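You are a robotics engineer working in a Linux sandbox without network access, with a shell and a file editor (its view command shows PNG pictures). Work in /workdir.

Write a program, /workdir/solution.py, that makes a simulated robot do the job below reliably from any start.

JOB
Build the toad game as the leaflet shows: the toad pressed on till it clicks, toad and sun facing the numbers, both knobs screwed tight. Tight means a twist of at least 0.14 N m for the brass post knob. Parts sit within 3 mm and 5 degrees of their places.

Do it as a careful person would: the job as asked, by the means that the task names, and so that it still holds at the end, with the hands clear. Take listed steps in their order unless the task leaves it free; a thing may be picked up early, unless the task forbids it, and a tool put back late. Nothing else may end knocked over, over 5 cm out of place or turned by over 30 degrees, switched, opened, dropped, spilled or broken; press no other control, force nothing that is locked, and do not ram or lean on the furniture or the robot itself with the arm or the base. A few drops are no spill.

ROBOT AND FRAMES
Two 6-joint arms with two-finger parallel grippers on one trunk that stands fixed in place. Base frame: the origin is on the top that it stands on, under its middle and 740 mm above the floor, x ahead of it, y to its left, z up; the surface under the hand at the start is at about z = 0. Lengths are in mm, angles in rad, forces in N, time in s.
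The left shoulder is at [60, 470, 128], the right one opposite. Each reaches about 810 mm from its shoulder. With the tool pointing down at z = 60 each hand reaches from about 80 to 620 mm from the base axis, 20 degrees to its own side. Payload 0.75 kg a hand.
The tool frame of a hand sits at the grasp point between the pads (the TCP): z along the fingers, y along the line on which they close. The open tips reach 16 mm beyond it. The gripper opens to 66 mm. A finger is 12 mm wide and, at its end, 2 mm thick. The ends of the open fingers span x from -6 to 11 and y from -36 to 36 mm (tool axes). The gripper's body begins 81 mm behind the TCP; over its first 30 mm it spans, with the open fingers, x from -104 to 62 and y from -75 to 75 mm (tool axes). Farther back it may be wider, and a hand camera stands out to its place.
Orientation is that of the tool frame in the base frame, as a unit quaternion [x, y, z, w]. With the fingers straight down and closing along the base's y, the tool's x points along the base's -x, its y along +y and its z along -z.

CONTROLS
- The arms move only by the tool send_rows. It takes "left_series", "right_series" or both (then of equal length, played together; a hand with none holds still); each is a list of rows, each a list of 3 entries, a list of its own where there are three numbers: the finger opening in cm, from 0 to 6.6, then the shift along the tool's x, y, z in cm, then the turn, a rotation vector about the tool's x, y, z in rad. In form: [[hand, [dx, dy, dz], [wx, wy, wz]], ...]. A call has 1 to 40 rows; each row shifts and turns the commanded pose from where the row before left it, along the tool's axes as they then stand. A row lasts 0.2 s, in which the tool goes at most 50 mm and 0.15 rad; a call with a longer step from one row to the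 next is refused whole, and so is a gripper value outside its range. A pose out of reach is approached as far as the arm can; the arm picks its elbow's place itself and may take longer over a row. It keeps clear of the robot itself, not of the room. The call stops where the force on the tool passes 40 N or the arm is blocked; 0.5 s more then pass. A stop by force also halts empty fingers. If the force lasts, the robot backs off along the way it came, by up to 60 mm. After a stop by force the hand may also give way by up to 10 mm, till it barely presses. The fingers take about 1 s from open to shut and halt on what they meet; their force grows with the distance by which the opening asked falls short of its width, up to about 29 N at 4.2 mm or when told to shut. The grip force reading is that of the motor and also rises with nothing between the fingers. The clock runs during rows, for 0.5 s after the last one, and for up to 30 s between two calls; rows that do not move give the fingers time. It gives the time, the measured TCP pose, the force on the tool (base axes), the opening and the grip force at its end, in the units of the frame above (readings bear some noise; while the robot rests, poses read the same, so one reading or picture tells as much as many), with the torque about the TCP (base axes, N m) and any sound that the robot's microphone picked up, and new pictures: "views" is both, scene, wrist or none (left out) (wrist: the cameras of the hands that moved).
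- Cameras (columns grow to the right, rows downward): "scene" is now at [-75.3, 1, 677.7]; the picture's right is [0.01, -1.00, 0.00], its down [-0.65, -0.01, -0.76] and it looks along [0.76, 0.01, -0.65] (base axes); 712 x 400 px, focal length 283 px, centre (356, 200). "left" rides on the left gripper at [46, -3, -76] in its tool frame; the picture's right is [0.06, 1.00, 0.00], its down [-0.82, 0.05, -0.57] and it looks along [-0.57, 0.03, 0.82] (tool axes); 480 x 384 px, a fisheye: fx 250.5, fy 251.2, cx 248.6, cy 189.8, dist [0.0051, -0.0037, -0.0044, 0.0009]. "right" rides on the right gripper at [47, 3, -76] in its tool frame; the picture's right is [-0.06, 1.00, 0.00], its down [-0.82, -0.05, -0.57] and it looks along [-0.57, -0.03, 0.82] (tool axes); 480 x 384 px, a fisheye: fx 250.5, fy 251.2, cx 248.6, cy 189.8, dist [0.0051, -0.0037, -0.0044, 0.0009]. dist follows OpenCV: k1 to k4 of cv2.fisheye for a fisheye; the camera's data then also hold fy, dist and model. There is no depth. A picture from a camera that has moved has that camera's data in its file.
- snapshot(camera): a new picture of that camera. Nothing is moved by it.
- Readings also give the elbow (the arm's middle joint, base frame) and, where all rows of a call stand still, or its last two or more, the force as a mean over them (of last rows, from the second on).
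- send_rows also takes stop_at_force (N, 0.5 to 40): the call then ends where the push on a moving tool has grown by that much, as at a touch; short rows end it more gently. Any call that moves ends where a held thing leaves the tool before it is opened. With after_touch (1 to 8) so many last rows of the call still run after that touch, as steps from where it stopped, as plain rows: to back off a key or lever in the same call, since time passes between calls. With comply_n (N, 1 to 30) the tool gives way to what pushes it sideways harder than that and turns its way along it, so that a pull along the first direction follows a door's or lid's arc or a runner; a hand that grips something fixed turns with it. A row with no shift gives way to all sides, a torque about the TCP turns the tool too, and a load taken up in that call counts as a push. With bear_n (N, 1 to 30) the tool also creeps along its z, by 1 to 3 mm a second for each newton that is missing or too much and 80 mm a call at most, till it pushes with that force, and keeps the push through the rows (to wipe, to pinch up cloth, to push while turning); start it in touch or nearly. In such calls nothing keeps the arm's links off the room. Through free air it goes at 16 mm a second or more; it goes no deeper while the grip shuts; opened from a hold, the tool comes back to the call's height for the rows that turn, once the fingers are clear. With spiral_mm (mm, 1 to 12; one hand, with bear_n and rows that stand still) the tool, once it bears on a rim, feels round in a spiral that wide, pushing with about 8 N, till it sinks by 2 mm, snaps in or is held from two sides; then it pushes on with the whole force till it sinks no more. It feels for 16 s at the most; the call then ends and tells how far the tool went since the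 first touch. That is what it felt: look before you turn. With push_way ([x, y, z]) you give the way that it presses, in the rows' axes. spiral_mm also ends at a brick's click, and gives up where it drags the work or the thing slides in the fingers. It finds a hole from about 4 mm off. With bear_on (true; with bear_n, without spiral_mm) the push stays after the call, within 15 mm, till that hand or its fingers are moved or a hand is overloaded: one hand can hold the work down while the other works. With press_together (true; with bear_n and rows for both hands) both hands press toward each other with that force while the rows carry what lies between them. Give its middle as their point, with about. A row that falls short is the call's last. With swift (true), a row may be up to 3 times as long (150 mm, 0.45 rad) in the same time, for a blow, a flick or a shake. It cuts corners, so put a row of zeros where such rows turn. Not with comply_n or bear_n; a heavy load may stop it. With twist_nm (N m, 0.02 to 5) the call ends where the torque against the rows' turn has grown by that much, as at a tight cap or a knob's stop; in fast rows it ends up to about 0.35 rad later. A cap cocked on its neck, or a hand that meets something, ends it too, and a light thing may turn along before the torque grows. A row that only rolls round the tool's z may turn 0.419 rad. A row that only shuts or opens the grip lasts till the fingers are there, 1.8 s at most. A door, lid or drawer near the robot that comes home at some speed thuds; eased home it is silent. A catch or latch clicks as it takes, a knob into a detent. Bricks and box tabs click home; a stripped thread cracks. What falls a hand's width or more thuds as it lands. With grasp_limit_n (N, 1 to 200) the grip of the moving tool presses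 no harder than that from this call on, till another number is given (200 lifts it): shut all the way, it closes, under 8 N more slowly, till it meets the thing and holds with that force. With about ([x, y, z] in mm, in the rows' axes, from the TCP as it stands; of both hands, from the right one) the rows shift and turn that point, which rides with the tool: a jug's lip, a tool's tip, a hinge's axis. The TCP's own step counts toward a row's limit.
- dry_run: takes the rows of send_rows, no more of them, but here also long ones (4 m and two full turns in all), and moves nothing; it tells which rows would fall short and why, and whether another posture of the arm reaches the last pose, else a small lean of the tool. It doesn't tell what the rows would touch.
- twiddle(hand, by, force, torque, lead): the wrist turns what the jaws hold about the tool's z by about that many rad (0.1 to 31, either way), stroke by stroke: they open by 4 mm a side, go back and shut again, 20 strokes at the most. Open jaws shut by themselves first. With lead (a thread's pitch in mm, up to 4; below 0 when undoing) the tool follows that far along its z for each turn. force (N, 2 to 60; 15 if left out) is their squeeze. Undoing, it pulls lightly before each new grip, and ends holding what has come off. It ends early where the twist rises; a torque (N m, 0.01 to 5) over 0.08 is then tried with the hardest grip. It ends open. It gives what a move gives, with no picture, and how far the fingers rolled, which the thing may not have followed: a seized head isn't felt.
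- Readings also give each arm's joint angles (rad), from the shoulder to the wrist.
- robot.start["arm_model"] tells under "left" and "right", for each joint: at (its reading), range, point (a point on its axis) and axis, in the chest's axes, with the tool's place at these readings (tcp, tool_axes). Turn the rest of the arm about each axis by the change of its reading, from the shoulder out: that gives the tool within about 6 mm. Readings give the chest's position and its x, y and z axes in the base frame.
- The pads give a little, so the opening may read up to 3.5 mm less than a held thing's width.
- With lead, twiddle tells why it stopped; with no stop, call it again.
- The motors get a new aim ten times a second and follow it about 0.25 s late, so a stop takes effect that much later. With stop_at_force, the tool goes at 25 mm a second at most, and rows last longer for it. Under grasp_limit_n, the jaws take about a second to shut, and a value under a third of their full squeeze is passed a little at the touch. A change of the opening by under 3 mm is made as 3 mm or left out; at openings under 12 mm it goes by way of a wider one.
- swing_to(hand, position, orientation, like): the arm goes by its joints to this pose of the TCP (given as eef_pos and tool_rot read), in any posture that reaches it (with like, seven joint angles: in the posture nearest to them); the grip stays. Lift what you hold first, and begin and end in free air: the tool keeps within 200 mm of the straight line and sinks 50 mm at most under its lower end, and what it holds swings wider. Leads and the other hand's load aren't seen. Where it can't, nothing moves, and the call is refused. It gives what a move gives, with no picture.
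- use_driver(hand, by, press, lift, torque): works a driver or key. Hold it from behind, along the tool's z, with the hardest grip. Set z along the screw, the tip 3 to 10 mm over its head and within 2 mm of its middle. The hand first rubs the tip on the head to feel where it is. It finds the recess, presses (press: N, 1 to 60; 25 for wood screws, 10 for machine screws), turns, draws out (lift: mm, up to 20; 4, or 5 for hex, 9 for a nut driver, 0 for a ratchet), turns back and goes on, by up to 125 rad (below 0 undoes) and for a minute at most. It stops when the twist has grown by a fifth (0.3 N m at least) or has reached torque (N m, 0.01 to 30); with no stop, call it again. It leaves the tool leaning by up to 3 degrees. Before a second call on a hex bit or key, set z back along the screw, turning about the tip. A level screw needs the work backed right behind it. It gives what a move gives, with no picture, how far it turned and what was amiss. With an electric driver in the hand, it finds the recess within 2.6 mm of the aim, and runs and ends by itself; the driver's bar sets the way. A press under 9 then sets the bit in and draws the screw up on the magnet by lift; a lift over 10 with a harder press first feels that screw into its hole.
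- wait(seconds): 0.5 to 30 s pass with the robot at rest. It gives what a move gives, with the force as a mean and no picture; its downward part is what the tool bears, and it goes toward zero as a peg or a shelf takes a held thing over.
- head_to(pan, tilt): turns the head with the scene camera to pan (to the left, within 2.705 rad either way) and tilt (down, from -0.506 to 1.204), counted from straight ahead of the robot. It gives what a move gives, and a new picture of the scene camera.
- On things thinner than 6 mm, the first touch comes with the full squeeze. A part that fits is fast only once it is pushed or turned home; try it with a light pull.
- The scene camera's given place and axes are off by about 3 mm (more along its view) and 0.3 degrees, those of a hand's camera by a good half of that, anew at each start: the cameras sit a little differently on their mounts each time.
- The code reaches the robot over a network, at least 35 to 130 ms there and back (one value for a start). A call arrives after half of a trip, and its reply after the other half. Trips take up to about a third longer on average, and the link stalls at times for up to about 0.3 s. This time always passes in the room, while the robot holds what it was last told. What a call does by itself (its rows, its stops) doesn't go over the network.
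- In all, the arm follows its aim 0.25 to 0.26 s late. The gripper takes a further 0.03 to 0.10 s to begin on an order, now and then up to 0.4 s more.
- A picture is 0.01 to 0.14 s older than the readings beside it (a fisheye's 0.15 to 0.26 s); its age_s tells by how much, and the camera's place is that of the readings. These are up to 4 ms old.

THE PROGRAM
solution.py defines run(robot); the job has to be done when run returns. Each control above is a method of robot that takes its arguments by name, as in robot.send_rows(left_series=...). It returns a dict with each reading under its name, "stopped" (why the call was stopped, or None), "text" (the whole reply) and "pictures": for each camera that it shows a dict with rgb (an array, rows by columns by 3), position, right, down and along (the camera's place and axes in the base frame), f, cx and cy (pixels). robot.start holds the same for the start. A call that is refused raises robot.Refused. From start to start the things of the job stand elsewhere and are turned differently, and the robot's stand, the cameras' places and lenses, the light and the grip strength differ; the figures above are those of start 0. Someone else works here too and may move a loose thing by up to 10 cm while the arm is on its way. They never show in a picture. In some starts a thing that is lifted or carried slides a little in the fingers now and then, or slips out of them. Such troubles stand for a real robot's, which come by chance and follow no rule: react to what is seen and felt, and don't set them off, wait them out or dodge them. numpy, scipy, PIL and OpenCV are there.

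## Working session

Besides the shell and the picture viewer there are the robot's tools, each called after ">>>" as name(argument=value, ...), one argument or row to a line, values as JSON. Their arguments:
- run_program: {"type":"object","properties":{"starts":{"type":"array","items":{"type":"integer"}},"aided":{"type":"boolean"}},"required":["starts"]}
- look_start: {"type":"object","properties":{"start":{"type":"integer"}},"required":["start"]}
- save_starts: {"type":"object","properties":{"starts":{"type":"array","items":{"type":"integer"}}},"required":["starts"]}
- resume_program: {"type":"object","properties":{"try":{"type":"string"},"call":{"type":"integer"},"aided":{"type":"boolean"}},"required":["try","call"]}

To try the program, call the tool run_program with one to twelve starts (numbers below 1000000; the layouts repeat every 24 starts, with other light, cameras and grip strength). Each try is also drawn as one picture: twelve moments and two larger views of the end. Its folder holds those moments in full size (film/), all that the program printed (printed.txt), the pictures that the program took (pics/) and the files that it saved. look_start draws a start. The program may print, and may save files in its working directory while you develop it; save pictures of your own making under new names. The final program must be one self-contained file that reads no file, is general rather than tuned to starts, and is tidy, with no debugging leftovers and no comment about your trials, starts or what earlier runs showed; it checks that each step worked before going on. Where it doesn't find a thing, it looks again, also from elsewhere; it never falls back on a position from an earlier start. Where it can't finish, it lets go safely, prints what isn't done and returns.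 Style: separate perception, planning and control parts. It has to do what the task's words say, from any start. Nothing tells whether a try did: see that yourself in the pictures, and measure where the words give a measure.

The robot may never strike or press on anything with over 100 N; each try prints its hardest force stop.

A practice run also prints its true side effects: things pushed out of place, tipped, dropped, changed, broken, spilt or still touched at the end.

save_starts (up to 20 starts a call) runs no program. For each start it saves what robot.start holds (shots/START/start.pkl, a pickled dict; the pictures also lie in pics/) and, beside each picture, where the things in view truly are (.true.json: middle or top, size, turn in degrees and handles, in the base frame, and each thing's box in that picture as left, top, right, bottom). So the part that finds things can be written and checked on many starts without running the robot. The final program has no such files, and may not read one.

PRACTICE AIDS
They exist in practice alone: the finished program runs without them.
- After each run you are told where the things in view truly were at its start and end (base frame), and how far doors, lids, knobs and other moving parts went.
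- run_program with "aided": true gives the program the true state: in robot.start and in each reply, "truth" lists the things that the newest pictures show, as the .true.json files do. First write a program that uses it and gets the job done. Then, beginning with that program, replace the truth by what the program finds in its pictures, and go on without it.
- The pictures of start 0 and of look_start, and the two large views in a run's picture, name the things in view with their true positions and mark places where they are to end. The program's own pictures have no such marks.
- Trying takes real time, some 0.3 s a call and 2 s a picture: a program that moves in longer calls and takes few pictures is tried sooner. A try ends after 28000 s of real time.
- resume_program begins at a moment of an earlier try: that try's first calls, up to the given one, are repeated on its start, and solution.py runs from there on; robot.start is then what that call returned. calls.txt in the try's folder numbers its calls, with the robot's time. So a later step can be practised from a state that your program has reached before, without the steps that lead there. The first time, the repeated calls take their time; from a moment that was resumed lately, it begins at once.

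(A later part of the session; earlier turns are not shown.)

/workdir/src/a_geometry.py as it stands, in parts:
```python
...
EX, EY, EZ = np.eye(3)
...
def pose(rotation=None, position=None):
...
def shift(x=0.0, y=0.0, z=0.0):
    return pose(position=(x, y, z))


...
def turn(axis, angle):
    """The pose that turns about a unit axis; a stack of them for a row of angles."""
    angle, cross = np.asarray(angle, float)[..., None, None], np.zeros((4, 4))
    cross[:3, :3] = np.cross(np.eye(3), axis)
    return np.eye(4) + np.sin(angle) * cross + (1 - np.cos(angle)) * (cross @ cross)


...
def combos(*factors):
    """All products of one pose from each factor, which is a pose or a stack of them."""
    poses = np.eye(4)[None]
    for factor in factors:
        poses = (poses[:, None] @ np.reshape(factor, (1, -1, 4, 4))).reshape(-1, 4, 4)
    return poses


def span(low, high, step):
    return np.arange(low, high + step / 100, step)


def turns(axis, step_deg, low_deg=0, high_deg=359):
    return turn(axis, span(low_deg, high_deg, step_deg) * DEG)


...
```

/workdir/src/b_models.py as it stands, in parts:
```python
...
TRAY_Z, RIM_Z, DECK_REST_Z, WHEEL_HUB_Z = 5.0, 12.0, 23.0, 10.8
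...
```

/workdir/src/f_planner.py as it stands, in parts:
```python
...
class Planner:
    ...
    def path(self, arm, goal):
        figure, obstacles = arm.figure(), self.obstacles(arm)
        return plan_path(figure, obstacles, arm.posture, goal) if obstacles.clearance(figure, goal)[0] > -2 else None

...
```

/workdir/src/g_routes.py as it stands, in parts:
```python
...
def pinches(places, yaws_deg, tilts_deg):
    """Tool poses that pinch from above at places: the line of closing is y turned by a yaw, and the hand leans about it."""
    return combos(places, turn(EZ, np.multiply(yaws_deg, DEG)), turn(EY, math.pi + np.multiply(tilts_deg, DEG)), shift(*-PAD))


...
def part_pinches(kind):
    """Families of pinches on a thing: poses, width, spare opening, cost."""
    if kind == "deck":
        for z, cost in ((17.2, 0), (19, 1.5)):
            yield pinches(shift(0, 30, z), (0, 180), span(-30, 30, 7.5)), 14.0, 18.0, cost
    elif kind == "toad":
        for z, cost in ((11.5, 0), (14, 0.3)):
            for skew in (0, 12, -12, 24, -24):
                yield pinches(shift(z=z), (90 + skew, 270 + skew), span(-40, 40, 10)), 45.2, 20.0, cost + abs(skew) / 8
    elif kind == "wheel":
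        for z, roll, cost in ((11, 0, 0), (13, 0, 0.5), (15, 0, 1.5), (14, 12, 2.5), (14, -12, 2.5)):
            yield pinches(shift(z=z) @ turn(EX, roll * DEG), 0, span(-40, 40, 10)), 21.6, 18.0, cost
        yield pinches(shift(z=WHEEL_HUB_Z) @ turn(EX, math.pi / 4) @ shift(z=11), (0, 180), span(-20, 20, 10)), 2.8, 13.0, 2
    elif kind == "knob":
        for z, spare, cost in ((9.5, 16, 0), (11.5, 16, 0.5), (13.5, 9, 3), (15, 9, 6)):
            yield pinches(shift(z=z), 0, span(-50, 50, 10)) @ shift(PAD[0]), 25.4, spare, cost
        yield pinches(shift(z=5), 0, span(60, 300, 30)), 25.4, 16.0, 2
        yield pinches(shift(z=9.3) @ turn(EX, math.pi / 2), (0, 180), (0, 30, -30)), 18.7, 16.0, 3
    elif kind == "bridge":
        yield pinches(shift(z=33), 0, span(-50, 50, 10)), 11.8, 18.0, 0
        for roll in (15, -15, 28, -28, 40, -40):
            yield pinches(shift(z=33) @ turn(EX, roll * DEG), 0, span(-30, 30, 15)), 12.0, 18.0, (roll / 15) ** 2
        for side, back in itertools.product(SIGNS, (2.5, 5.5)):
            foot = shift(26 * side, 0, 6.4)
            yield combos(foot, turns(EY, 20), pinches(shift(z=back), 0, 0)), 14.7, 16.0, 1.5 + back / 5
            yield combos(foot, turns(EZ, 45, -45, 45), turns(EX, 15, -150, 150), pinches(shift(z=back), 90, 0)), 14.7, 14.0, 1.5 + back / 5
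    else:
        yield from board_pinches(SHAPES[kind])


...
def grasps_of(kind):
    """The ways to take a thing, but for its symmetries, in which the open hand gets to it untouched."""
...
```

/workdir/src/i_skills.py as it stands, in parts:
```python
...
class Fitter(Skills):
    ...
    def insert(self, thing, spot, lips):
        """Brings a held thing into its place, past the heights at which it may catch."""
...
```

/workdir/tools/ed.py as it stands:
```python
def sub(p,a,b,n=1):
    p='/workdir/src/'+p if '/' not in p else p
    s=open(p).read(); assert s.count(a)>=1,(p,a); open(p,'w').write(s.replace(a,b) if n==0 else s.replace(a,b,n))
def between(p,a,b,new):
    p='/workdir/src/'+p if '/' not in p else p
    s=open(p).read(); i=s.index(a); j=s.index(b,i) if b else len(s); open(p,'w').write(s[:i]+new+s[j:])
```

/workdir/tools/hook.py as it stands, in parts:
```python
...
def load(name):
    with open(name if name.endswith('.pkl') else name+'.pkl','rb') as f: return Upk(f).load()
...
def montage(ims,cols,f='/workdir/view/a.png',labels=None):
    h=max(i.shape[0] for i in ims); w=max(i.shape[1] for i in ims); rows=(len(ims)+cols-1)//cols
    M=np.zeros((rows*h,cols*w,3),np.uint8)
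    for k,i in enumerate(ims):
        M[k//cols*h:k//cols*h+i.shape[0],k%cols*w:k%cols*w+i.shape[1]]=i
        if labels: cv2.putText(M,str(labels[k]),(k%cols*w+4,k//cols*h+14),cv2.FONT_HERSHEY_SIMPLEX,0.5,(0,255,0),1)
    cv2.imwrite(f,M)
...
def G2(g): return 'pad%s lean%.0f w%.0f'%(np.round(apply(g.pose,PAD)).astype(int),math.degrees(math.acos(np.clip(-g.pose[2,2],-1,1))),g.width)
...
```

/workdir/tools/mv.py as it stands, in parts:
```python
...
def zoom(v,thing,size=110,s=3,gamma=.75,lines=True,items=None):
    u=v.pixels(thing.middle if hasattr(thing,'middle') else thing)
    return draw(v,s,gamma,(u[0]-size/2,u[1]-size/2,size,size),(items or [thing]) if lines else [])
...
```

```bash
cd /workdir; sed -n 1,24p src/e_kinematics.py; cat > /tmp/t1.py <<'E'
exec(open('/workdir/tools/mv.py').read())
v=load('/workdir/runs/052_start173/v374'); ims=[]
for n in (374,377,382,387,391,394,401,404):
    try: v=load('/workdir/runs/052_start173/v%d'%n)
    except FileNotFoundError: continue
    th=[i for i in v.items if isinstance(i,Thing) and i.kind=='toad'][0]
    ims+=[zoom(v,th,200,2,lines=False)]
montage(ims,4)
print(len(grasps_of('toad')),len(grasps_of('wheel')))
for g in grasps_of('toad'): print(G2(g),np.round(g.pose[:2,1],2),np.round(g.pose[:2,2],2),g.cost,end=' | ')
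E
python3 /tmp/t1.py
```

```text
# =============================================================================
# PLANNING: kinematics, clearance and paths
# =============================================================================
def balls_along(start, end, radius):
    count = math.ceil(norm(np.subtract(end, start)) / (1.1 * radius)) + 1
    return [(*centre, radius) for centre in np.linspace(start, end, count)]


UPPER_BALLS = np.array(balls_along((0, 0, 70), (0, 0, 260), 25) + balls_along((10, 0, 295), UPPER_ARM, 38))
FOREARM_BALLS = np.array(balls_along((0, 0, 30), (0, 0, 60), 38) + balls_along((0, 0, 90), (0, 0, 180), 25)
                         + balls_along((0, 0, 210), (0, 0, 300), 38))
BODY_BALLS = np.array(balls_along((0, 0, -170), (0, 0, -130), 38) + balls_along((3, -52, -97), (3, 52, -97), 29)
                      + [(-78, 0, -126, 34), (-48, 0, -126, 22), (50, 0, -79, 17), (32, 0, -82, 13)])
FINGER_BALLS = np.array([(x, 0.1 * (14 - z) + radius, z, radius) for z, xs, radius in (
    (14, (-2.5, 1.2, 4.8, 8.5), 1.8), (10, (-3.5, 0.7, 4.8, 9), 2.0), (5, (-3.5, 0.7, 4.8, 9), 2.5), (-1, (-4.5, 2.2, 9), 3.4),
    (-8, (-5.5, 2, 9.5), 4.4), (-16, (-7.5, 1.2, 10), 5.6), (-26, (-9.5, 0.5, 10.5), 7.0), (-38, (-12, 0, 12), 8.7),
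    (-52, (-15, 1, 17), 10.5), (-68, (-9, 9), 11.5)) for x in xs])


def finger_balls(opening):
    return np.vstack([(FINGER_BALLS + (0, opening / 2, 0, 0)) * (1, side, 1, 1) for side in SIGNS])


@functools.cache
180 55
pad[ 0  0 12] lean40 w45 [-1.  0.] [0.   0.64] 0.0 | pad[ 0  0 12] lean30 w45 [-1.  0.] [0.  0.5] 0.0 | pad[ 0  0 11] lean20 w45 [-1.  0.] [0.   0.34] 0.0 | pad[ 0  0 12] lean10 w45 [-1.  0.] [0.   0.17] 0.0 | pad[ 0  0 12] lean0 w45 [-1.  0.] [0. 0.] 0.0 | pad[ 0  0 12] lean10 w45 [-1.  0.] [-0.   -0.17] 0.0 | pad[ 0  0 12] lean20 w45 [-1.  0.] [-0.   -0.34] 0.0 | pad[ 0  0 12] lean30 w45 [-1.  0.] [-0.  -0.5] 0.0 | pad[ 0  0 12] lean40 w45 [-1.  0.] [-0.   -0.64] 0.0 | pad[ 0  0 12] lean40 w45 [ 1. -0.] [-0.   -0.64] 0.0 | pad[ 0  0 12] lean30 w45 [ 1. -0.] [-0.  -0.5] 0.0 | pad[ 0  0 11] lean20 w45 [ 1. -0.] [-0.   -0.34] 0.0 | pad[ 0  0 12] lean10 w45 [ 1. -0.] [-0.   -0.17] 0.0 | pad[ 0  0 12] lean0 w45 [ 1. -0.] [-0. -0.] 0.0 | pad[ 0  0 12] lean10 w45 [ 1. -0.] [0.   0.17] 0.0 | pad[ 0  0 12] lean20 w45 [ 1. -0.] [0.   0.34] 0.0 | pad[ 0  0 12] lean30 w45 [ 1. -0.] [0.  0.5] 0.0 | pad[ 0  0 12] lean40 w45 [ 1. -0.] [0.   0.64] 0.0 | pad[ 0  0 12] lean40 w45 [-0.98 -0.21] [-0.13  0.63] 1.5 | pad[ 0  0 12] lean30 w45 [-0.98 -0.21] [-0.1   0.49] 1.5 | pad[ 0  0 11] lean20 w45 [-0.98 -0.21] [-0.07  0.33] 1.5 | pad[ 0  0 12] lean10 w45 [-0.98 -0.21] [-0.04  0.17] 1.5 | pad[ 0  0 12] lean0 w45 [-0.98 -0.21] [-0.  0.] 1.5 | pad[ 0  0 12] lean10 w45 [-0.98 -0.21] [ 0.04 -0.17] 1.5 | pad[ 0  0 12] lean20 w45 [-0.98 -0.21] [ 0.07 -0.33] 1.5 | pad[ 0  0 12] lean30 w45 [-0.98 -0.21] [ 0.1  -0.49] 1.5 | pad[ 0  0 12] lean40 w45 [-0.98 -0.21] [ 0.13 -0.63] 1.5 | pad[ 0  0 12] lean40 w45 [0.98 0.21] [ 0.13 -0.63] 1.5 | pad[ 0  0 12] lean30 w45 [0.98 0.21] [ 0.1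  -0.49] 1.5 | pad[ 0  0 11] lean20 w45 [0.98 0.21] [ 0.07 -0.33] 1.5 | pad[ 0  0 12] lean10 w45 [0.98 0.21] [ 0.04 -0.17] 1.5 | pad[ 0  0 12] lean0 w45 [0.98 0.21] [ 0. -0.] 1.5 | pad[ 0  0 12] lean10 w45 [0.98 0.21] [-0.04  0.17] 1.5 | pad[ 0  0 12] lean20 w45 [0.98 0.21] [-0.07  0.33] 1.5 | pad[ 0  0 12] lean30 w45 [0.98 0.21] [-0.1   0.49] 1.5 | pad[ 0  0 12] lean40 w45 [0.98 0.21] [-0.13  0.63] 1.5 | pad[ 0  0 12] lean40 w45 [-0.98  0.21] [0.13 0.63] 1.5 | pad[ 0  0 12] lean30 w45 [-0.98  0.21] [0.1  0.49] 1.5 | pad[ 0  0 11] lean20 w45 [-0.98  0.21] [0.07 0.33] 1.5 | pad[ 0  0 12] lean10 w45 [-0.98  0.21] [0.04 0.17] 1.5 | pad[ 0  0 12] lean0 w45 [-0.98  0.21] [0. 0.] 1.5 | pad[ 0  0 12] lean10 w45 [-0.98  0.21] [-0.04 -0.17] 1.5 | pad[ 0  0 12] lean20 w45 [-0.98  0.21] [-0.07 -0.33] 1.5 | pad[ 0  0 12] lean30 w45 [-0.98  0.21] [-0.1  -0.49] 1.5 | pad[ 0  0 12] lean40 w45 [-0.98  0.21] [-0.13 -0.63] 1.5 | pad[ 0  0 12] lean40 w45 [ 0.98 -0.21] [-0.13 -0.63] 1.5 | pad[ 0  0 12] lean30 w45 [ 0.98 -0.21] [-0.1  -0.49] 1.5 | pad[ 0  0 11] lean20 w45 [ 0.98 -0.21] [-0.07 -0.33] 1.5 | pad[ 0  0 12] lean10 w45 [ 0.98 -0.21] [-0.04 -0.17] 1.5 | pad[ 0  0 12] lean0 w45 [ 0.98 -0.21] [-0. -0.] 1.5 | pad[ 0  0 12] lean10 w45 [ 0.98 -0.21] [0.04 0.17] 1.5 | pad[ 0  0 12] lean20 w45 [ 0.98 -0.21] [0.07 0.33] 1.5 | pad[ 0  0 12] lean30 w45 [ 0.98 -0.21] [0.1  0.49] 1.5 | pad[ 0  0 12] lean40 w45 [ 0.98 -0.21] [0.13 0.63] 1.5 | pad[ 0  0 12] lean40 w45 [-0.91 -0.41] [-0.26  0.59] 3.0 | pad[ 0  0 12] lean30 w45 [-0.91 -0.41] [-0.2   0.46] 3.0 | pad[ 0  0 11] lean20 w45 [-0.91 -0.41] [-0.14  0.31] 3.0 | pad[ 0  0 12] lean10 w45 [-0.91 -0.41] [-0.07  0.16] 3.0 | pad[ 0  0 12] lean0 w45 [-0.91 -0.41] [-0.  0.] 3.0 | pad[ 0  0 12] lean10 w45 [-0.91 -0.41] [ 0.07 -0.16] 3.0 | pad[ 0  0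 12] lean20 w45 [-0.91 -0.41] [ 0.14 -0.31] 3.0 | pad[ 0  0 12] lean30 w45 [-0.91 -0.41] [ 0.2  -0.46] 3.0 | pad[ 0  0 12] lean40 w45 [-0.91 -0.41] [ 0.26 -0.59] 3.0 | pad[ 0  0 12] lean40 w45 [0.91 0.41] [ 0.26 -0.59] 3.0 | pad[ 0  0 12] lean30 w45 [0.91 0.41] [ 0.2  -0.46] 3.0 | pad[ 0  0 11] lean20 w45 [0.91 0.41] [ 0.14 -0.31] 3.0 | pad[ 0  0 12] lean10 w45 [0.91 0.41] [ 0.07 -0.16] 3.0 | pad[ 0  0 12] lean0 w45 [0.91 0.41] [ 0. -0.] 3.0 | pad[ 0  0 12] lean10 w45 [0.91 0.41] [-0.07  0.16] 3.0 | pad[ 0  0 12] lean20 w45 [0.91 0.41] [-0.14  0.31] 3.0 | pad[ 0  0 12] lean30 w45 [0.91 0.41] [-0.2   0.46] 3.0 | pad[ 0  0 12] lean40 w45 [0.91 0.41] [-0.26  0.59] 3.0 | pad[ 0  0 12] lean40 w45 [-0.91  0.41] [0.26 0.59] 3.0 | pad[ 0  0 12] lean30 w45 [-0.91  0.41] [0.2  0.46] 3.0 | pad[ 0  0 11] lean20 w45 [-0.91  0.41] [0.14 0.31] 3.0 | pad[ 0  0 12] lean10 w45 [-0.91  0.41] [0.07 0.16] 3.0 | pad[ 0  0 12] lean0 w45 [-0.91  0.41] [0. 0.] 3.0 | pad[ 0  0 12] lean10 w45 [-0.91  0.41] [-0.07 -0.16] 3.0 | pad[ 0  0 12] lean20 w45 [-0.91  0.41] [-0.14 -0.31] 3.0 | pad[ 0  0 12] lean30 w45 [-0.91  0.41] [-0.2  -0.46] 3.0 | pad[ 0  0 12] lean40 w45 [-0.91  0.41] [-0.26 -0.59] 3.0 | pad[ 0  0 12] lean40 w45 [ 0.91 -0.41] [-0.26 -0.59] 3.0 | pad[ 0  0 12] lean30 w45 [ 0.91 -0.41] [-0.2  -0.46] 3.0 | pad[ 0  0 11] lean20 w45 [ 0.91 -0.41] [-0.14 -0.31] 3.0 | pad[ 0  0 12] lean10 w45 [ 0.91 -0.41] [-0.07 -0.16] 3.0 | pad[ 0  0 12] lean0 w45 [ 0.91 -0.41] [-0. -0.] 3.0 | pad[ 0  0 12] lean10 w45 [ 0.91 -0.41] [0.07 0.16] 3.0 | pad[ 0  0 12] lean20 w45 [ 0.91 -0.41] [0.14 0.31] 3.0 | pad[ 0  0 12] lean30 w45 [ 0.91 -0.41] [0.2  0.46] 3.0 | pad[ 0  0 12] lean40 w45 [ 0.91 -0.41] [0.26 0.59] 3.0 | pad[ 0  0 14] lean40 w45 [-1.  0.] [0.   0.64] 0.3 | pad[ 0  0 14] lean30 w45 [-1.  0.] [0.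  0.5] 0.3 | pad[ 0  0 14] lean20 w45 [-1.  0.] [0.   0.34] 0.3 | pad[ 0  0 14] lean10 w45 [-1.  0.] [0.   0.17] 0.3 | pad[ 0  0 14] lean0 w45 [-1.  0.] [0. 0.] 0.3 | pad[ 0  0 14] lean10 w45 [-1.  0.] [-0.   -0.17] 0.3 | pad[ 0  0 14] lean20 w45 [-1.  0.] [-0.   -0.34] 0.3 | pad[ 0  0 14] lean30 w45 [-1.  0.] [-0.  -0.5] 0.3 | pad[ 0  0 14] lean40 w45 [-1.  0.] [-0.   -0.64] 0.3 | pad[ 0  0 14] lean40 w45 [ 1. -0.] [-0.   -0.64] 0.3 | pad[ 0  0 14] lean30 w45 [ 1. -0.] [-0.  -0.5] 0.3 | pad[ 0  0 14] lean20 w45 [ 1. -0.] [-0.   -0.34] 0.3 | pad[ 0  0 14] lean10 w45 [ 1. -0.] [-0.   -0.17] 0.3 | pad[ 0  0 14] lean0 w45 [ 1. -0.] [-0. -0.] 0.3 | pad[ 0  0 14] lean10 w45 [ 1. -0.] [0.   0.17] 0.3 | pad[ 0  0 14] lean20 w45 [ 1. -0.] [0.   0.34] 0.3 | pad[ 0  0 14] lean30 w45 [ 1. -0.] [0.  0.5] 0.3 | pad[ 0  0 14] lean40 w45 [ 1. -0.] [0.   0.64] 0.3 | pad[ 0  0 14] lean40 w45 [-0.98 -0.21] [-0.13  0.63] 1.8 | pad[ 0  0 14] lean30 w45 [-0.98 -0.21] [-0.1   0.49] 1.8 | pad[ 0  0 14] lean20 w45 [-0.98 -0.21] [-0.07  0.33] 1.8 | pad[ 0  0 14] lean10 w45 [-0.98 -0.21] [-0.04  0.17] 1.8 | pad[ 0  0 14] lean0 w45 [-0.98 -0.21] [-0.  0.] 1.8 | pad[ 0  0 14] lean10 w45 [-0.98 -0.21] [ 0.04 -0.17] 1.8 | pad[ 0  0 14] lean20 w45 [-0.98 -0.21] [ 0.07 -0.33] 1.8 | pad[ 0  0 14] lean30 w45 [-0.98 -0.21] [ 0.1  -0.49] 1.8 | pad[ 0  0 14] lean40 w45 [-0.98 -0.21] [ 0.13 -0.63] 1.8 | pad[ 0  0 14] lean40 w45 [0.98 0.21] [ 0.13 -0.63] 1.8 | pad[ 0  0 14] lean30 w45 [0.98 0.21] [ 0.1  -0.49] 1.8 | pad[ 0  0 14] lean20 w45 [0.98 0.21] [ 0.07 -0.33] 1.8 | pad[ 0  0 14] lean10 w45 [0.98 0.21] [ 0.04 -0.17] 1.8 | pad[ 0  0 14] lean0 w45 [0.98 0.21] [ 0. -0.] 1.8 | pad[ 0  0 14] lean10 w45 [0.98 0.21] [-0.04  0.17] 1.8 | pad[ 0  0 14] lean20 w45 [0.98 0.21] [-0.07  0.33] 1.8 | pad[ 0  0 14] lean30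 w45 [0.98 0.21] [-0.1   0.49] 1.8 | pad[ 0  0 14] lean40 w45 [0.98 0.21] [-0.13  0.63] 1.8 | pad[ 0  0 14] lean40 w45 [-0.98  0.21] [0.13 0.63] 1.8 | pad[ 0  0 14] lean30 w45 [-0.98  0.21] [0.1  0.49] 1.8 | pad[ 0  0 14] lean20 w45 [-0.98  0.21] [0.07 0.33] 1.8 | pad[ 0  0 14] lean10 w45 [-0.98  0.21] [0.04 0.17] 1.8 | pad[ 0  0 14] lean0 w45 [-0.98  0.21] [0. 0.] 1.8 | pad[ 0  0 14] lean10 w45 [-0.98  0.21] [-0.04 -0.17] 1.8 | pad[ 0  0 14] lean20 w45 [-0.98  0.21] [-0.07 -0.33] 1.8 | pad[ 0  0 14] lean30 w45 [-0.98  0.21] [-0.1  -0.49] 1.8 | pad[ 0  0 14] lean40 w45 [-0.98  0.21] [-0.13 -0.63] 1.8 | pad[ 0  0 14] lean40 w45 [ 0.98 -0.21] [-0.13 -0.63] 1.8 | pad[ 0  0 14] lean30 w45 [ 0.98 -0.21] [-0.1  -0.49] 1.8 | pad[ 0  0 14] lean20 w45 [ 0.98 -0.21] [-0.07 -0.33] 1.8 | pad[ 0  0 14] lean10 w45 [ 0.98 -0.21] [-0.04 -0.17] 1.8 | pad[ 0  0 14] lean0 w45 [ 0.98 -0.21] [-0. -0.] 1.8 | pad[ 0  0 14] lean10 w45 [ 0.98 -0.21] [0.04 0.17] 1.8 | pad[ 0  0 14] lean20 w45 [ 0.98 -0.21] [0.07 0.33] 1.8 | pad[ 0  0 14] lean30 w45 [ 0.98 -0.21] [0.1  0.49] 1.8 | pad[ 0  0 14] lean40 w45 [ 0.98 -0.21] [0.13 0.63] 1.8 | pad[ 0  0 14] lean40 w45 [-0.91 -0.41] [-0.26  0.59] 3.3 | pad[ 0  0 14] lean30 w45 [-0.91 -0.41] [-0.2   0.46] 3.3 | pad[ 0  0 14] lean20 w45 [-0.91 -0.41] [-0.14  0.31] 3.3 | pad[ 0  0 14] lean10 w45 [-0.91 -0.41] [-0.07  0.16] 3.3 | pad[ 0  0 14] lean0 w45 [-0.91 -0.41] [-0.  0.] 3.3 | pad[ 0  0 14] lean10 w45 [-0.91 -0.41] [ 0.07 -0.16] 3.3 | pad[ 0  0 14] lean20 w45 [-0.91 -0.41] [ 0.14 -0.31] 3.3 | pad[ 0  0 14] lean30 w45 [-0.91 -0.41] [ 0.2  -0.46] 3.3 | pad[ 0  0 14] lean40 w45 [-0.91 -0.41] [ 0.26 -0.59] 3.3 | pad[ 0  0 14] lean40 w45 [0.91 0.41] [ 0.26 -0.59] 3.3 | pad[ 0  0 14] lean30 w45 [0.91 0.41] [ 0.2  -0.46] 3.3 | pad[ 0  0 14] lean20 w45 [0.91 0.41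] [ 0.14 -0.31] 3.3 | pad[ 0  0 14] lean10 w45 [0.91 0.41] [ 0.07 -0.16] 3.3 | pad[ 0  0 14] lean0 w45 [0.91 0.41] [ 0. -0.] 3.3 | pad[ 0  0 14] lean10 w45 [0.91 0.41] [-0.07  0.16] 3.3 | pad[ 0  0 14] lean20 w45 [0.91 0.41] [-0.14  0.31] 3.3 | pad[ 0  0 14] lean30 w45 [0.91 0.41] [-0.2   0.46] 3.3 | pad[ 0  0 14] lean40 w45 [0.91 0.41] [-0.26  0.59] 3.3 | pad[ 0  0 14] lean40 w45 [-0.91  0.41] [0.26 0.59] 3.3 | pad[ 0  0 14] lean30 w45 [-0.91  0.41] [0.2  0.46] 3.3 | pad[ 0  0 14] lean20 w45 [-0.91  0.41] [0.14 0.31] 3.3 | pad[ 0  0 14] lean10 w45 [-0.91  0.41] [0.07 0.16] 3.3 | pad[ 0  0 14] lean0 w45 [-0.91  0.41] [0. 0.] 3.3 | pad[ 0  0 14] lean10 w45 [-0.91  0.41] [-0.07 -0.16] 3.3 | pad[ 0  0 14] lean20 w45 [-0.91  0.41] [-0.14 -0.31] 3.3 | pad[ 0  0 14] lean30 w45 [-0.91  0.41] [-0.2  -0.46] 3.3 | pad[ 0  0 14] lean40 w45 [-0.91  0.41] [-0.26 -0.59] 3.3 | pad[ 0  0 14] lean40 w45 [ 0.91 -0.41] [-0.26 -0.59] 3.3 | pad[ 0  0 14] lean30 w45 [ 0.91 -0.41] [-0.2  -0.46] 3.3 | pad[ 0  0 14] lean20 w45 [ 0.91 -0.41] [-0.14 -0.31] 3.3 | pad[ 0  0 14] lean10 w45 [ 0.91 -0.41] [-0.07 -0.16] 3.3 | pad[ 0  0 14] lean0 w45 [ 0.91 -0.41] [-0. -0.] 3.3 | pad[ 0  0 14] lean10 w45 [ 0.91 -0.41] [0.07 0.16] 3.3 | pad[ 0  0 14] lean20 w45 [ 0.91 -0.41] [0.14 0.31] 3.3 | pad[ 0  0 14] lean30 w45 [ 0.91 -0.41] [0.2  0.46] 3.3 | pad[ 0  0 14] lean40 w45 [ 0.91 -0.41] [0.26 0.59] 3.3 | 
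```

View /workdir/view/a.png

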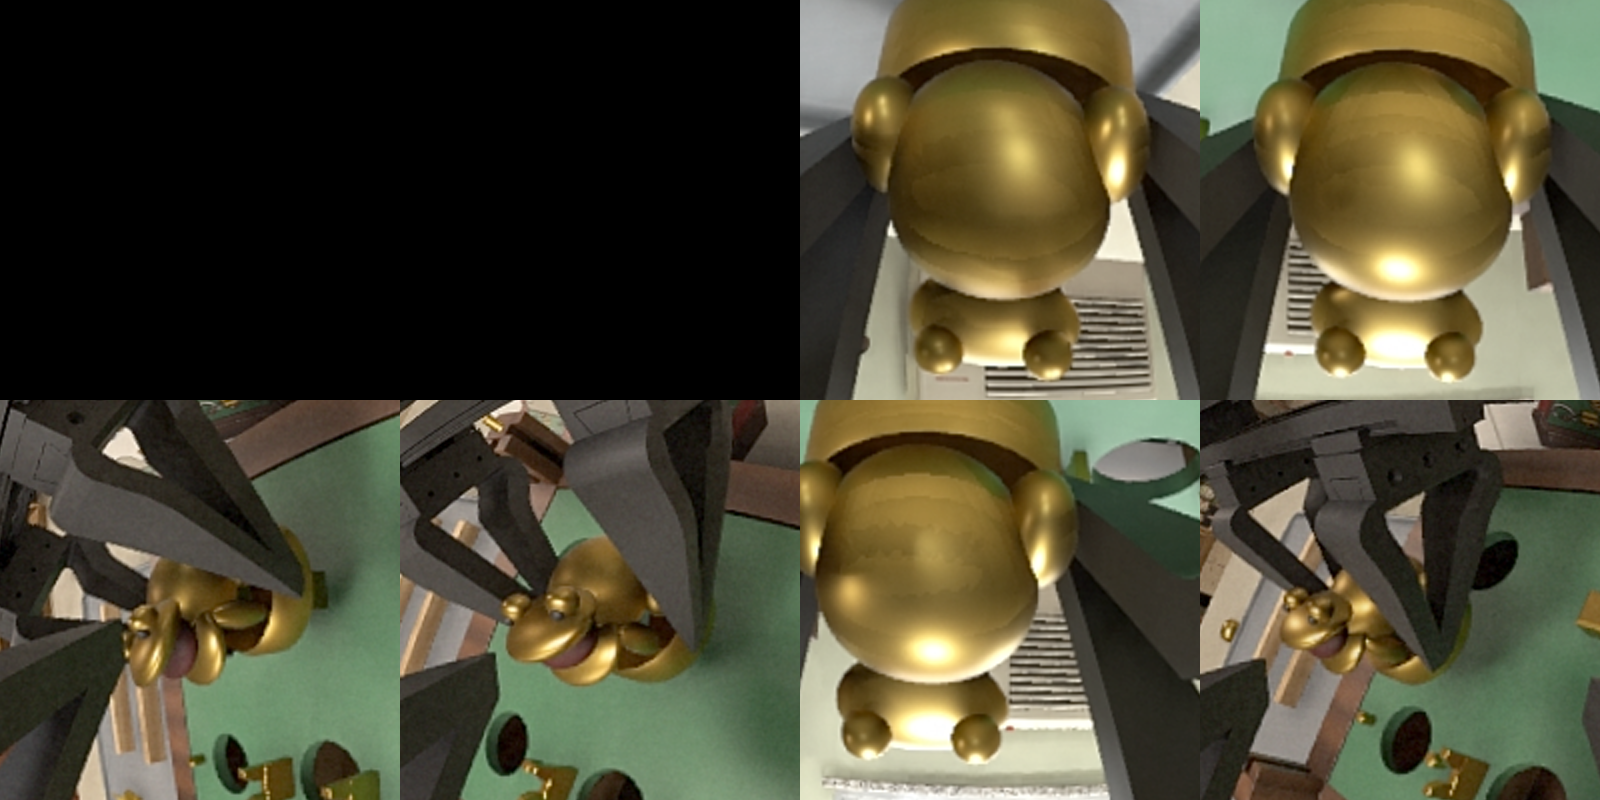

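```bash
cd /workdir; python3 - <<'E'
import sys; sys.path.insert(0,'/workdir/tools')
from ed import *
sub('g_routes.py','''                yield pinches(shift(z=z), (90 + skew, 270 + skew), span(-40, 40, 10)), 45.2, 20.0, cost + abs(skew) / 8
''','''                yield pinches(shift(z=z), (90 + skew, 270 + skew), span(-40, 40, 10)), 45.2, 20.0, cost + abs(skew) / 8
        for place, width, cost in (((0, 7, 22.5), 45.6, 4), ((0, -15, 47), 31.2, 8)):
            yield pinches(shift(*place), (90, 270), span(-60, 60, 15)), width, 18.0, cost
''')
sub('g_routes.py','''        yield pinches(shift(z=WHEEL_HUB_Z) @ turn(EX, math.pi / 4) @ shift(z=11), (0, 180), span(-20, 20, 10)), 2.8, 13.0, 2
''','''        yield pinches(shift(z=WHEEL_HUB_Z) @ turn(EX, math.pi / 4) @ shift(z=11), (0, 180), span(-20, 20, 10)), 2.8, 13.0, 2
        yield pinches(combos(shift(26, 0, WHEEL_HUB_Z), turns(EX, 15, -45, 30), shift(z=2)), (0, 180), span(-60, 60, 20)), 4.4, 10.0, 5
''')
E
python3 - <<'E'
exec(open('/workdir/tools/mv.py').read())
for k,c in (('toad',4),('wheel',5)): print(len(grasps_of(k)),collections.Counter((G2(g),g.cost) for g in grasps_of(k) if g.cost>=c))
E
(timeout 560 python3 tools/mc.py 1 200 toad > /tmp/mc1.txt 2>&1 &  timeout 560 python3 tools/mc.py 2 300 wheel > /tmp/mc2.txt 2>&1; wait); cat /tmp/mc1.txt /tmp/mc2.txt
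```

```text
216 Counter({('pad[ 0  7 22] lean60 w46', 4): 4, ('pad[ 0  7 22] lean45 w46', 4): 4, ('pad[ 0  7 22] lean30 w46', 4): 4, ('pad[ 0  7 22] lean15 w46', 4): 4, ('pad[  0 -15  47] lean60 w31', 8): 4, ('pad[  0 -15  47] lean45 w31', 8): 4, ('pad[  0 -15  47] lean30 w31', 8): 4, ('pad[  0 -15  47] lean15 w31', 8): 4, ('pad[ 0  7 22] lean0 w46', 4): 2, ('pad[  0 -15  47] lean0 w31', 8): 2})
55 Counter()
   toad 1 (646.9 -182.6 0.0 | 0.0 0.0 86.0) [(6.8, 'deck tray'), (70.7, 'wheel')] 
   toad 6 (617.3 -72.1 0.0 | 0.0 0.0 75.0) [(13.7, 'deck tray'), (54.8, 'cabinet')] 
   toad 9 (726.8 -164.0 0.0 | 0.0 0.0 82.3) [(6.4, 'deck tray'), (42.7, 'wheel')] 
   toad 15 (583.0 -68.7 0.0 | 0.0 0.0 90.4) [(20.4, 'cabinet'), (23.8, 'deck tray')] 
   toad 12 (630.0 -137.7 0.0 | 0.0 0.0 89.7) [(7.1, 'deck tray'), (67.2, 'wheel')] 
   toad 7 (608.0 -113.2 0.0 | 0.0 0.0 91.0) [(15.2, 'deck tray'), (45.5, 'cabinet')] 
   toad 5 (604.1 -65.7 0.0 | 0.0 0.0 96.7) [(18.9, 'deck tray'), (41.6, 'cabinet')] 
   toad 16 (627.4 -66.0 0.0 | 0.0 0.0 90.6) [(20.2, 'deck tray'), (64.9, 'cabinet')] 
   toad 20 (587.6 -130.3 0.0 | 0.0 0.0 100.4) [(10.3, 'deck tray'), (25.0, 'cabinet')] 
   toad 10 (627.7 -60.8 0.0 | 0.0 0.0 94.0) [(16.5, 'deck tray'), (65.2, 'cabinet')] 
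   toad 2 (619.6 -183.4 0.0 | 0.0 0.0 86.0) [(5.0, 'deck tray'), (17.1, 'cabinet')] 
   toad 15 (643.2 -70.6 0.0 | 0.0 0.0 89.9) [(14.8, 'deck tray'), (80.7, 'cabinet')] 
   toad 4 (630.0 -74.3 0.0 | 0.0 0.0 98.8) [(14.7, 'deck tray'), (57.4, 'cabinet')] 
   toad 6 (584.8 -79.8 0.0 | 0.0 0.0 81.5) [(5.0, 'deck tray'), (22.2, 'cabinet')] 
   toad 22 (623.3 -165.7 0.0 | 0.0 0.0 96.4) [(20.7, 'deck tray'), (60.8, 'cabinet')] 
   toad 11 (614.3 -119.3 0.0 | 0.0 0.0 103.7) [(7.4, 'deck tray'), (51.8, 'cabinet')] 
toad {'n': 200, 'inf': np.int64(16), '>10': np.int64(12)}
   wheel 6 (687.2 -279.7 0.0 | 0.0 0.0 -71.9) [(5.7, 'deck tray'), (84.1, 'knob')] 
   wheel 9 (591.1 -255.1 5.0 | 0.0 0.0 103.6) [(1.5, 'deck tray'), (104.0, 'knob')] 
   wheel 4 (688.2 -217.2 0.0 | 0.0 0.0 -78.2) [(4.4, 'deck tray'), (119.7, 'knob')] 
   wheel 6 (616.9 -324.4 5.0 | 0.0 0.0 -74.5) [(1.5, 'deck tray'), (9.5, 'knob')] 
   wheel 0 (524.3 -243.6 5.0 | 0.0 0.0 97.7) [(1.5, 'deck tray'), (89.8, 'cabinet')] 
   wheel 9 (705.9 -274.6 0.0 | 0.0 0.0 80.3) [(1.7, 'deck tray'), (95.7, 'knob')] 
   wheel 11 (626.9 -422.7 0.0 | 0.0 0.0 48.7) [(1.9, 'deck tray'), (82.8, 'knob')] 
   wheel 13 (709.9 -298.6 0.0 | 0.0 0.0 -121.1) [(2.8, 'deck tray'), (73.1, 'knob')] 
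   wheel 11 (636.9 -424.8 0.0 | 0.0 0.0 48.9) [(7.4, 'deck tray'), (88.6, 'knob')] 
   wheel 4 (692.0 -232.2 0.0 | 0.0 0.0 -82.4) [(9.5, 'deck tray'), (110.2, 'knob')] 
   wheel 16 (526.8 -174.0 5.0 | 0.0 0.0 -21.9) [(1.5, 'deck tray'), (99.4, 'cabinet')] 
   wheel 7 (611.8 -377.1 5.0 | 0.0 0.0 -69.9) [(1.5, 'deck tray'), (9.4, 'knob')] 
   wheel 7 (608.6 -366.8 5.0 | 0.0 0.0 -59.2) [(1.5, 'deck tray'), (9.7, 'knob')] 
   wheel 18 (519.8 -269.0 5.0 | 0.0 0.0 -179.3) [(1.5, 'deck tray'), (41.3, 'side board')] 
   wheel 8 (492.5 -287.7 5.0 | 0.0 0.0 158.5) [(1.5, 'deck tray'), (35.4, 'side board')] 
   wheel 20 (517.7 -272.2 5.0 | 0.0 0.0 79.1) [(1.5, 'deck tray'), (36.1, 'side board')] 
   wheel 22 (541.4 -351.2 5.0 | 0.0 0.0 159.5) [(1.5, 'deck tray'), (39.6, 'side board')] 
   wheel 20 (635.2 -335.3 0.0 | 0.0 0.0 94.1) [(4.1, 'deck tray'), (36.8, 'knob')] 
   wheel 18 (510.0 -270.6 5.0 | 0.0 0.0 -168.4) [(1.5, 'deck tray'), (41.2, 'side board')] 
   wheel 13 (713.7 -294.8 0.0 | 0.0 0.0 -124.3) [(5.5, 'deck tray'), (78.1, 'knob')] 
   wheel 23 (557.9 -371.8 5.0 | 0.0 0.0 86.6) [(1.4, 'deck tray'), (24.4, 'knob')] 
   wheel 8 (493.7 -284.6 5.0 | 0.0 0.0 150.9) [(1.5, 'deck tray'), (35.5, 'side board')] 
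   wheel 0 (652.8 -256.6 0.0 | 0.0 0.0 83.0) [(7.4, 'deck tray'), (113.4, 'cabinet')] 
   wheel 17 (679.2 -402.2 0.0 | 0.0 0.0 75.7) [(11.5, 'deck tray'), (31.7, 'knob')] 
wheel {'n': 291, 'inf': np.int64(24), '>10': np.int64(0)}
```

```bash
cd /workdir; wc -l src/*.py; ls runs | tail -12; ls tools
```

```text
   300 src/a_geometry.py
   206 src/b_models.py
   381 src/c_vision.py
   344 src/d_scene.py
   149 src/e_kinematics.py
   234 src/f_planner.py
   252 src/g_routes.py
   313 src/h_station.py
   491 src/i_skills.py
   122 src/j_job.py
  2792 total
048_start122
049_start122
049_start129
050_start153
051_start154
051_start160
052_start161
052_start162
052_start167
052_start170
052_start173
052_start180
__pycache__
all.sh
build.py
crop.py
dev.py
ed.py
hook.py
kin.py
lg.sh
m1.py
m2.py
m3.py
m4.py
m5.py
m6.py
m7.py
m8.py
mc.py
mm.py
mont.py
mv.py
old_geometry.py
old_vision.py
plot.py
rp.py
sim.py
t1.py
t10.py
t11.py
t12.py
t13.py
t14.py
t15.py
t16.py
t17.py
t18.py
t19.py
t2.py
t20.py
t21.py
t22.py
t23.py
t24.py
t25.py
t26.py
t27.py
t28.py
t3.py
t30.py
t4.py
t5.py
t6.py
t7.py
t8.py
t9.py
tab.py
x_drag.py
x_err.py
x_fit.py
x_fric.py
x_full.py
x_k2.py
x_k3.py
x_knob.py
x_lag.py
x_model.py
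x_near.py
x_r.py
x_survey.py
x_wig.py
```

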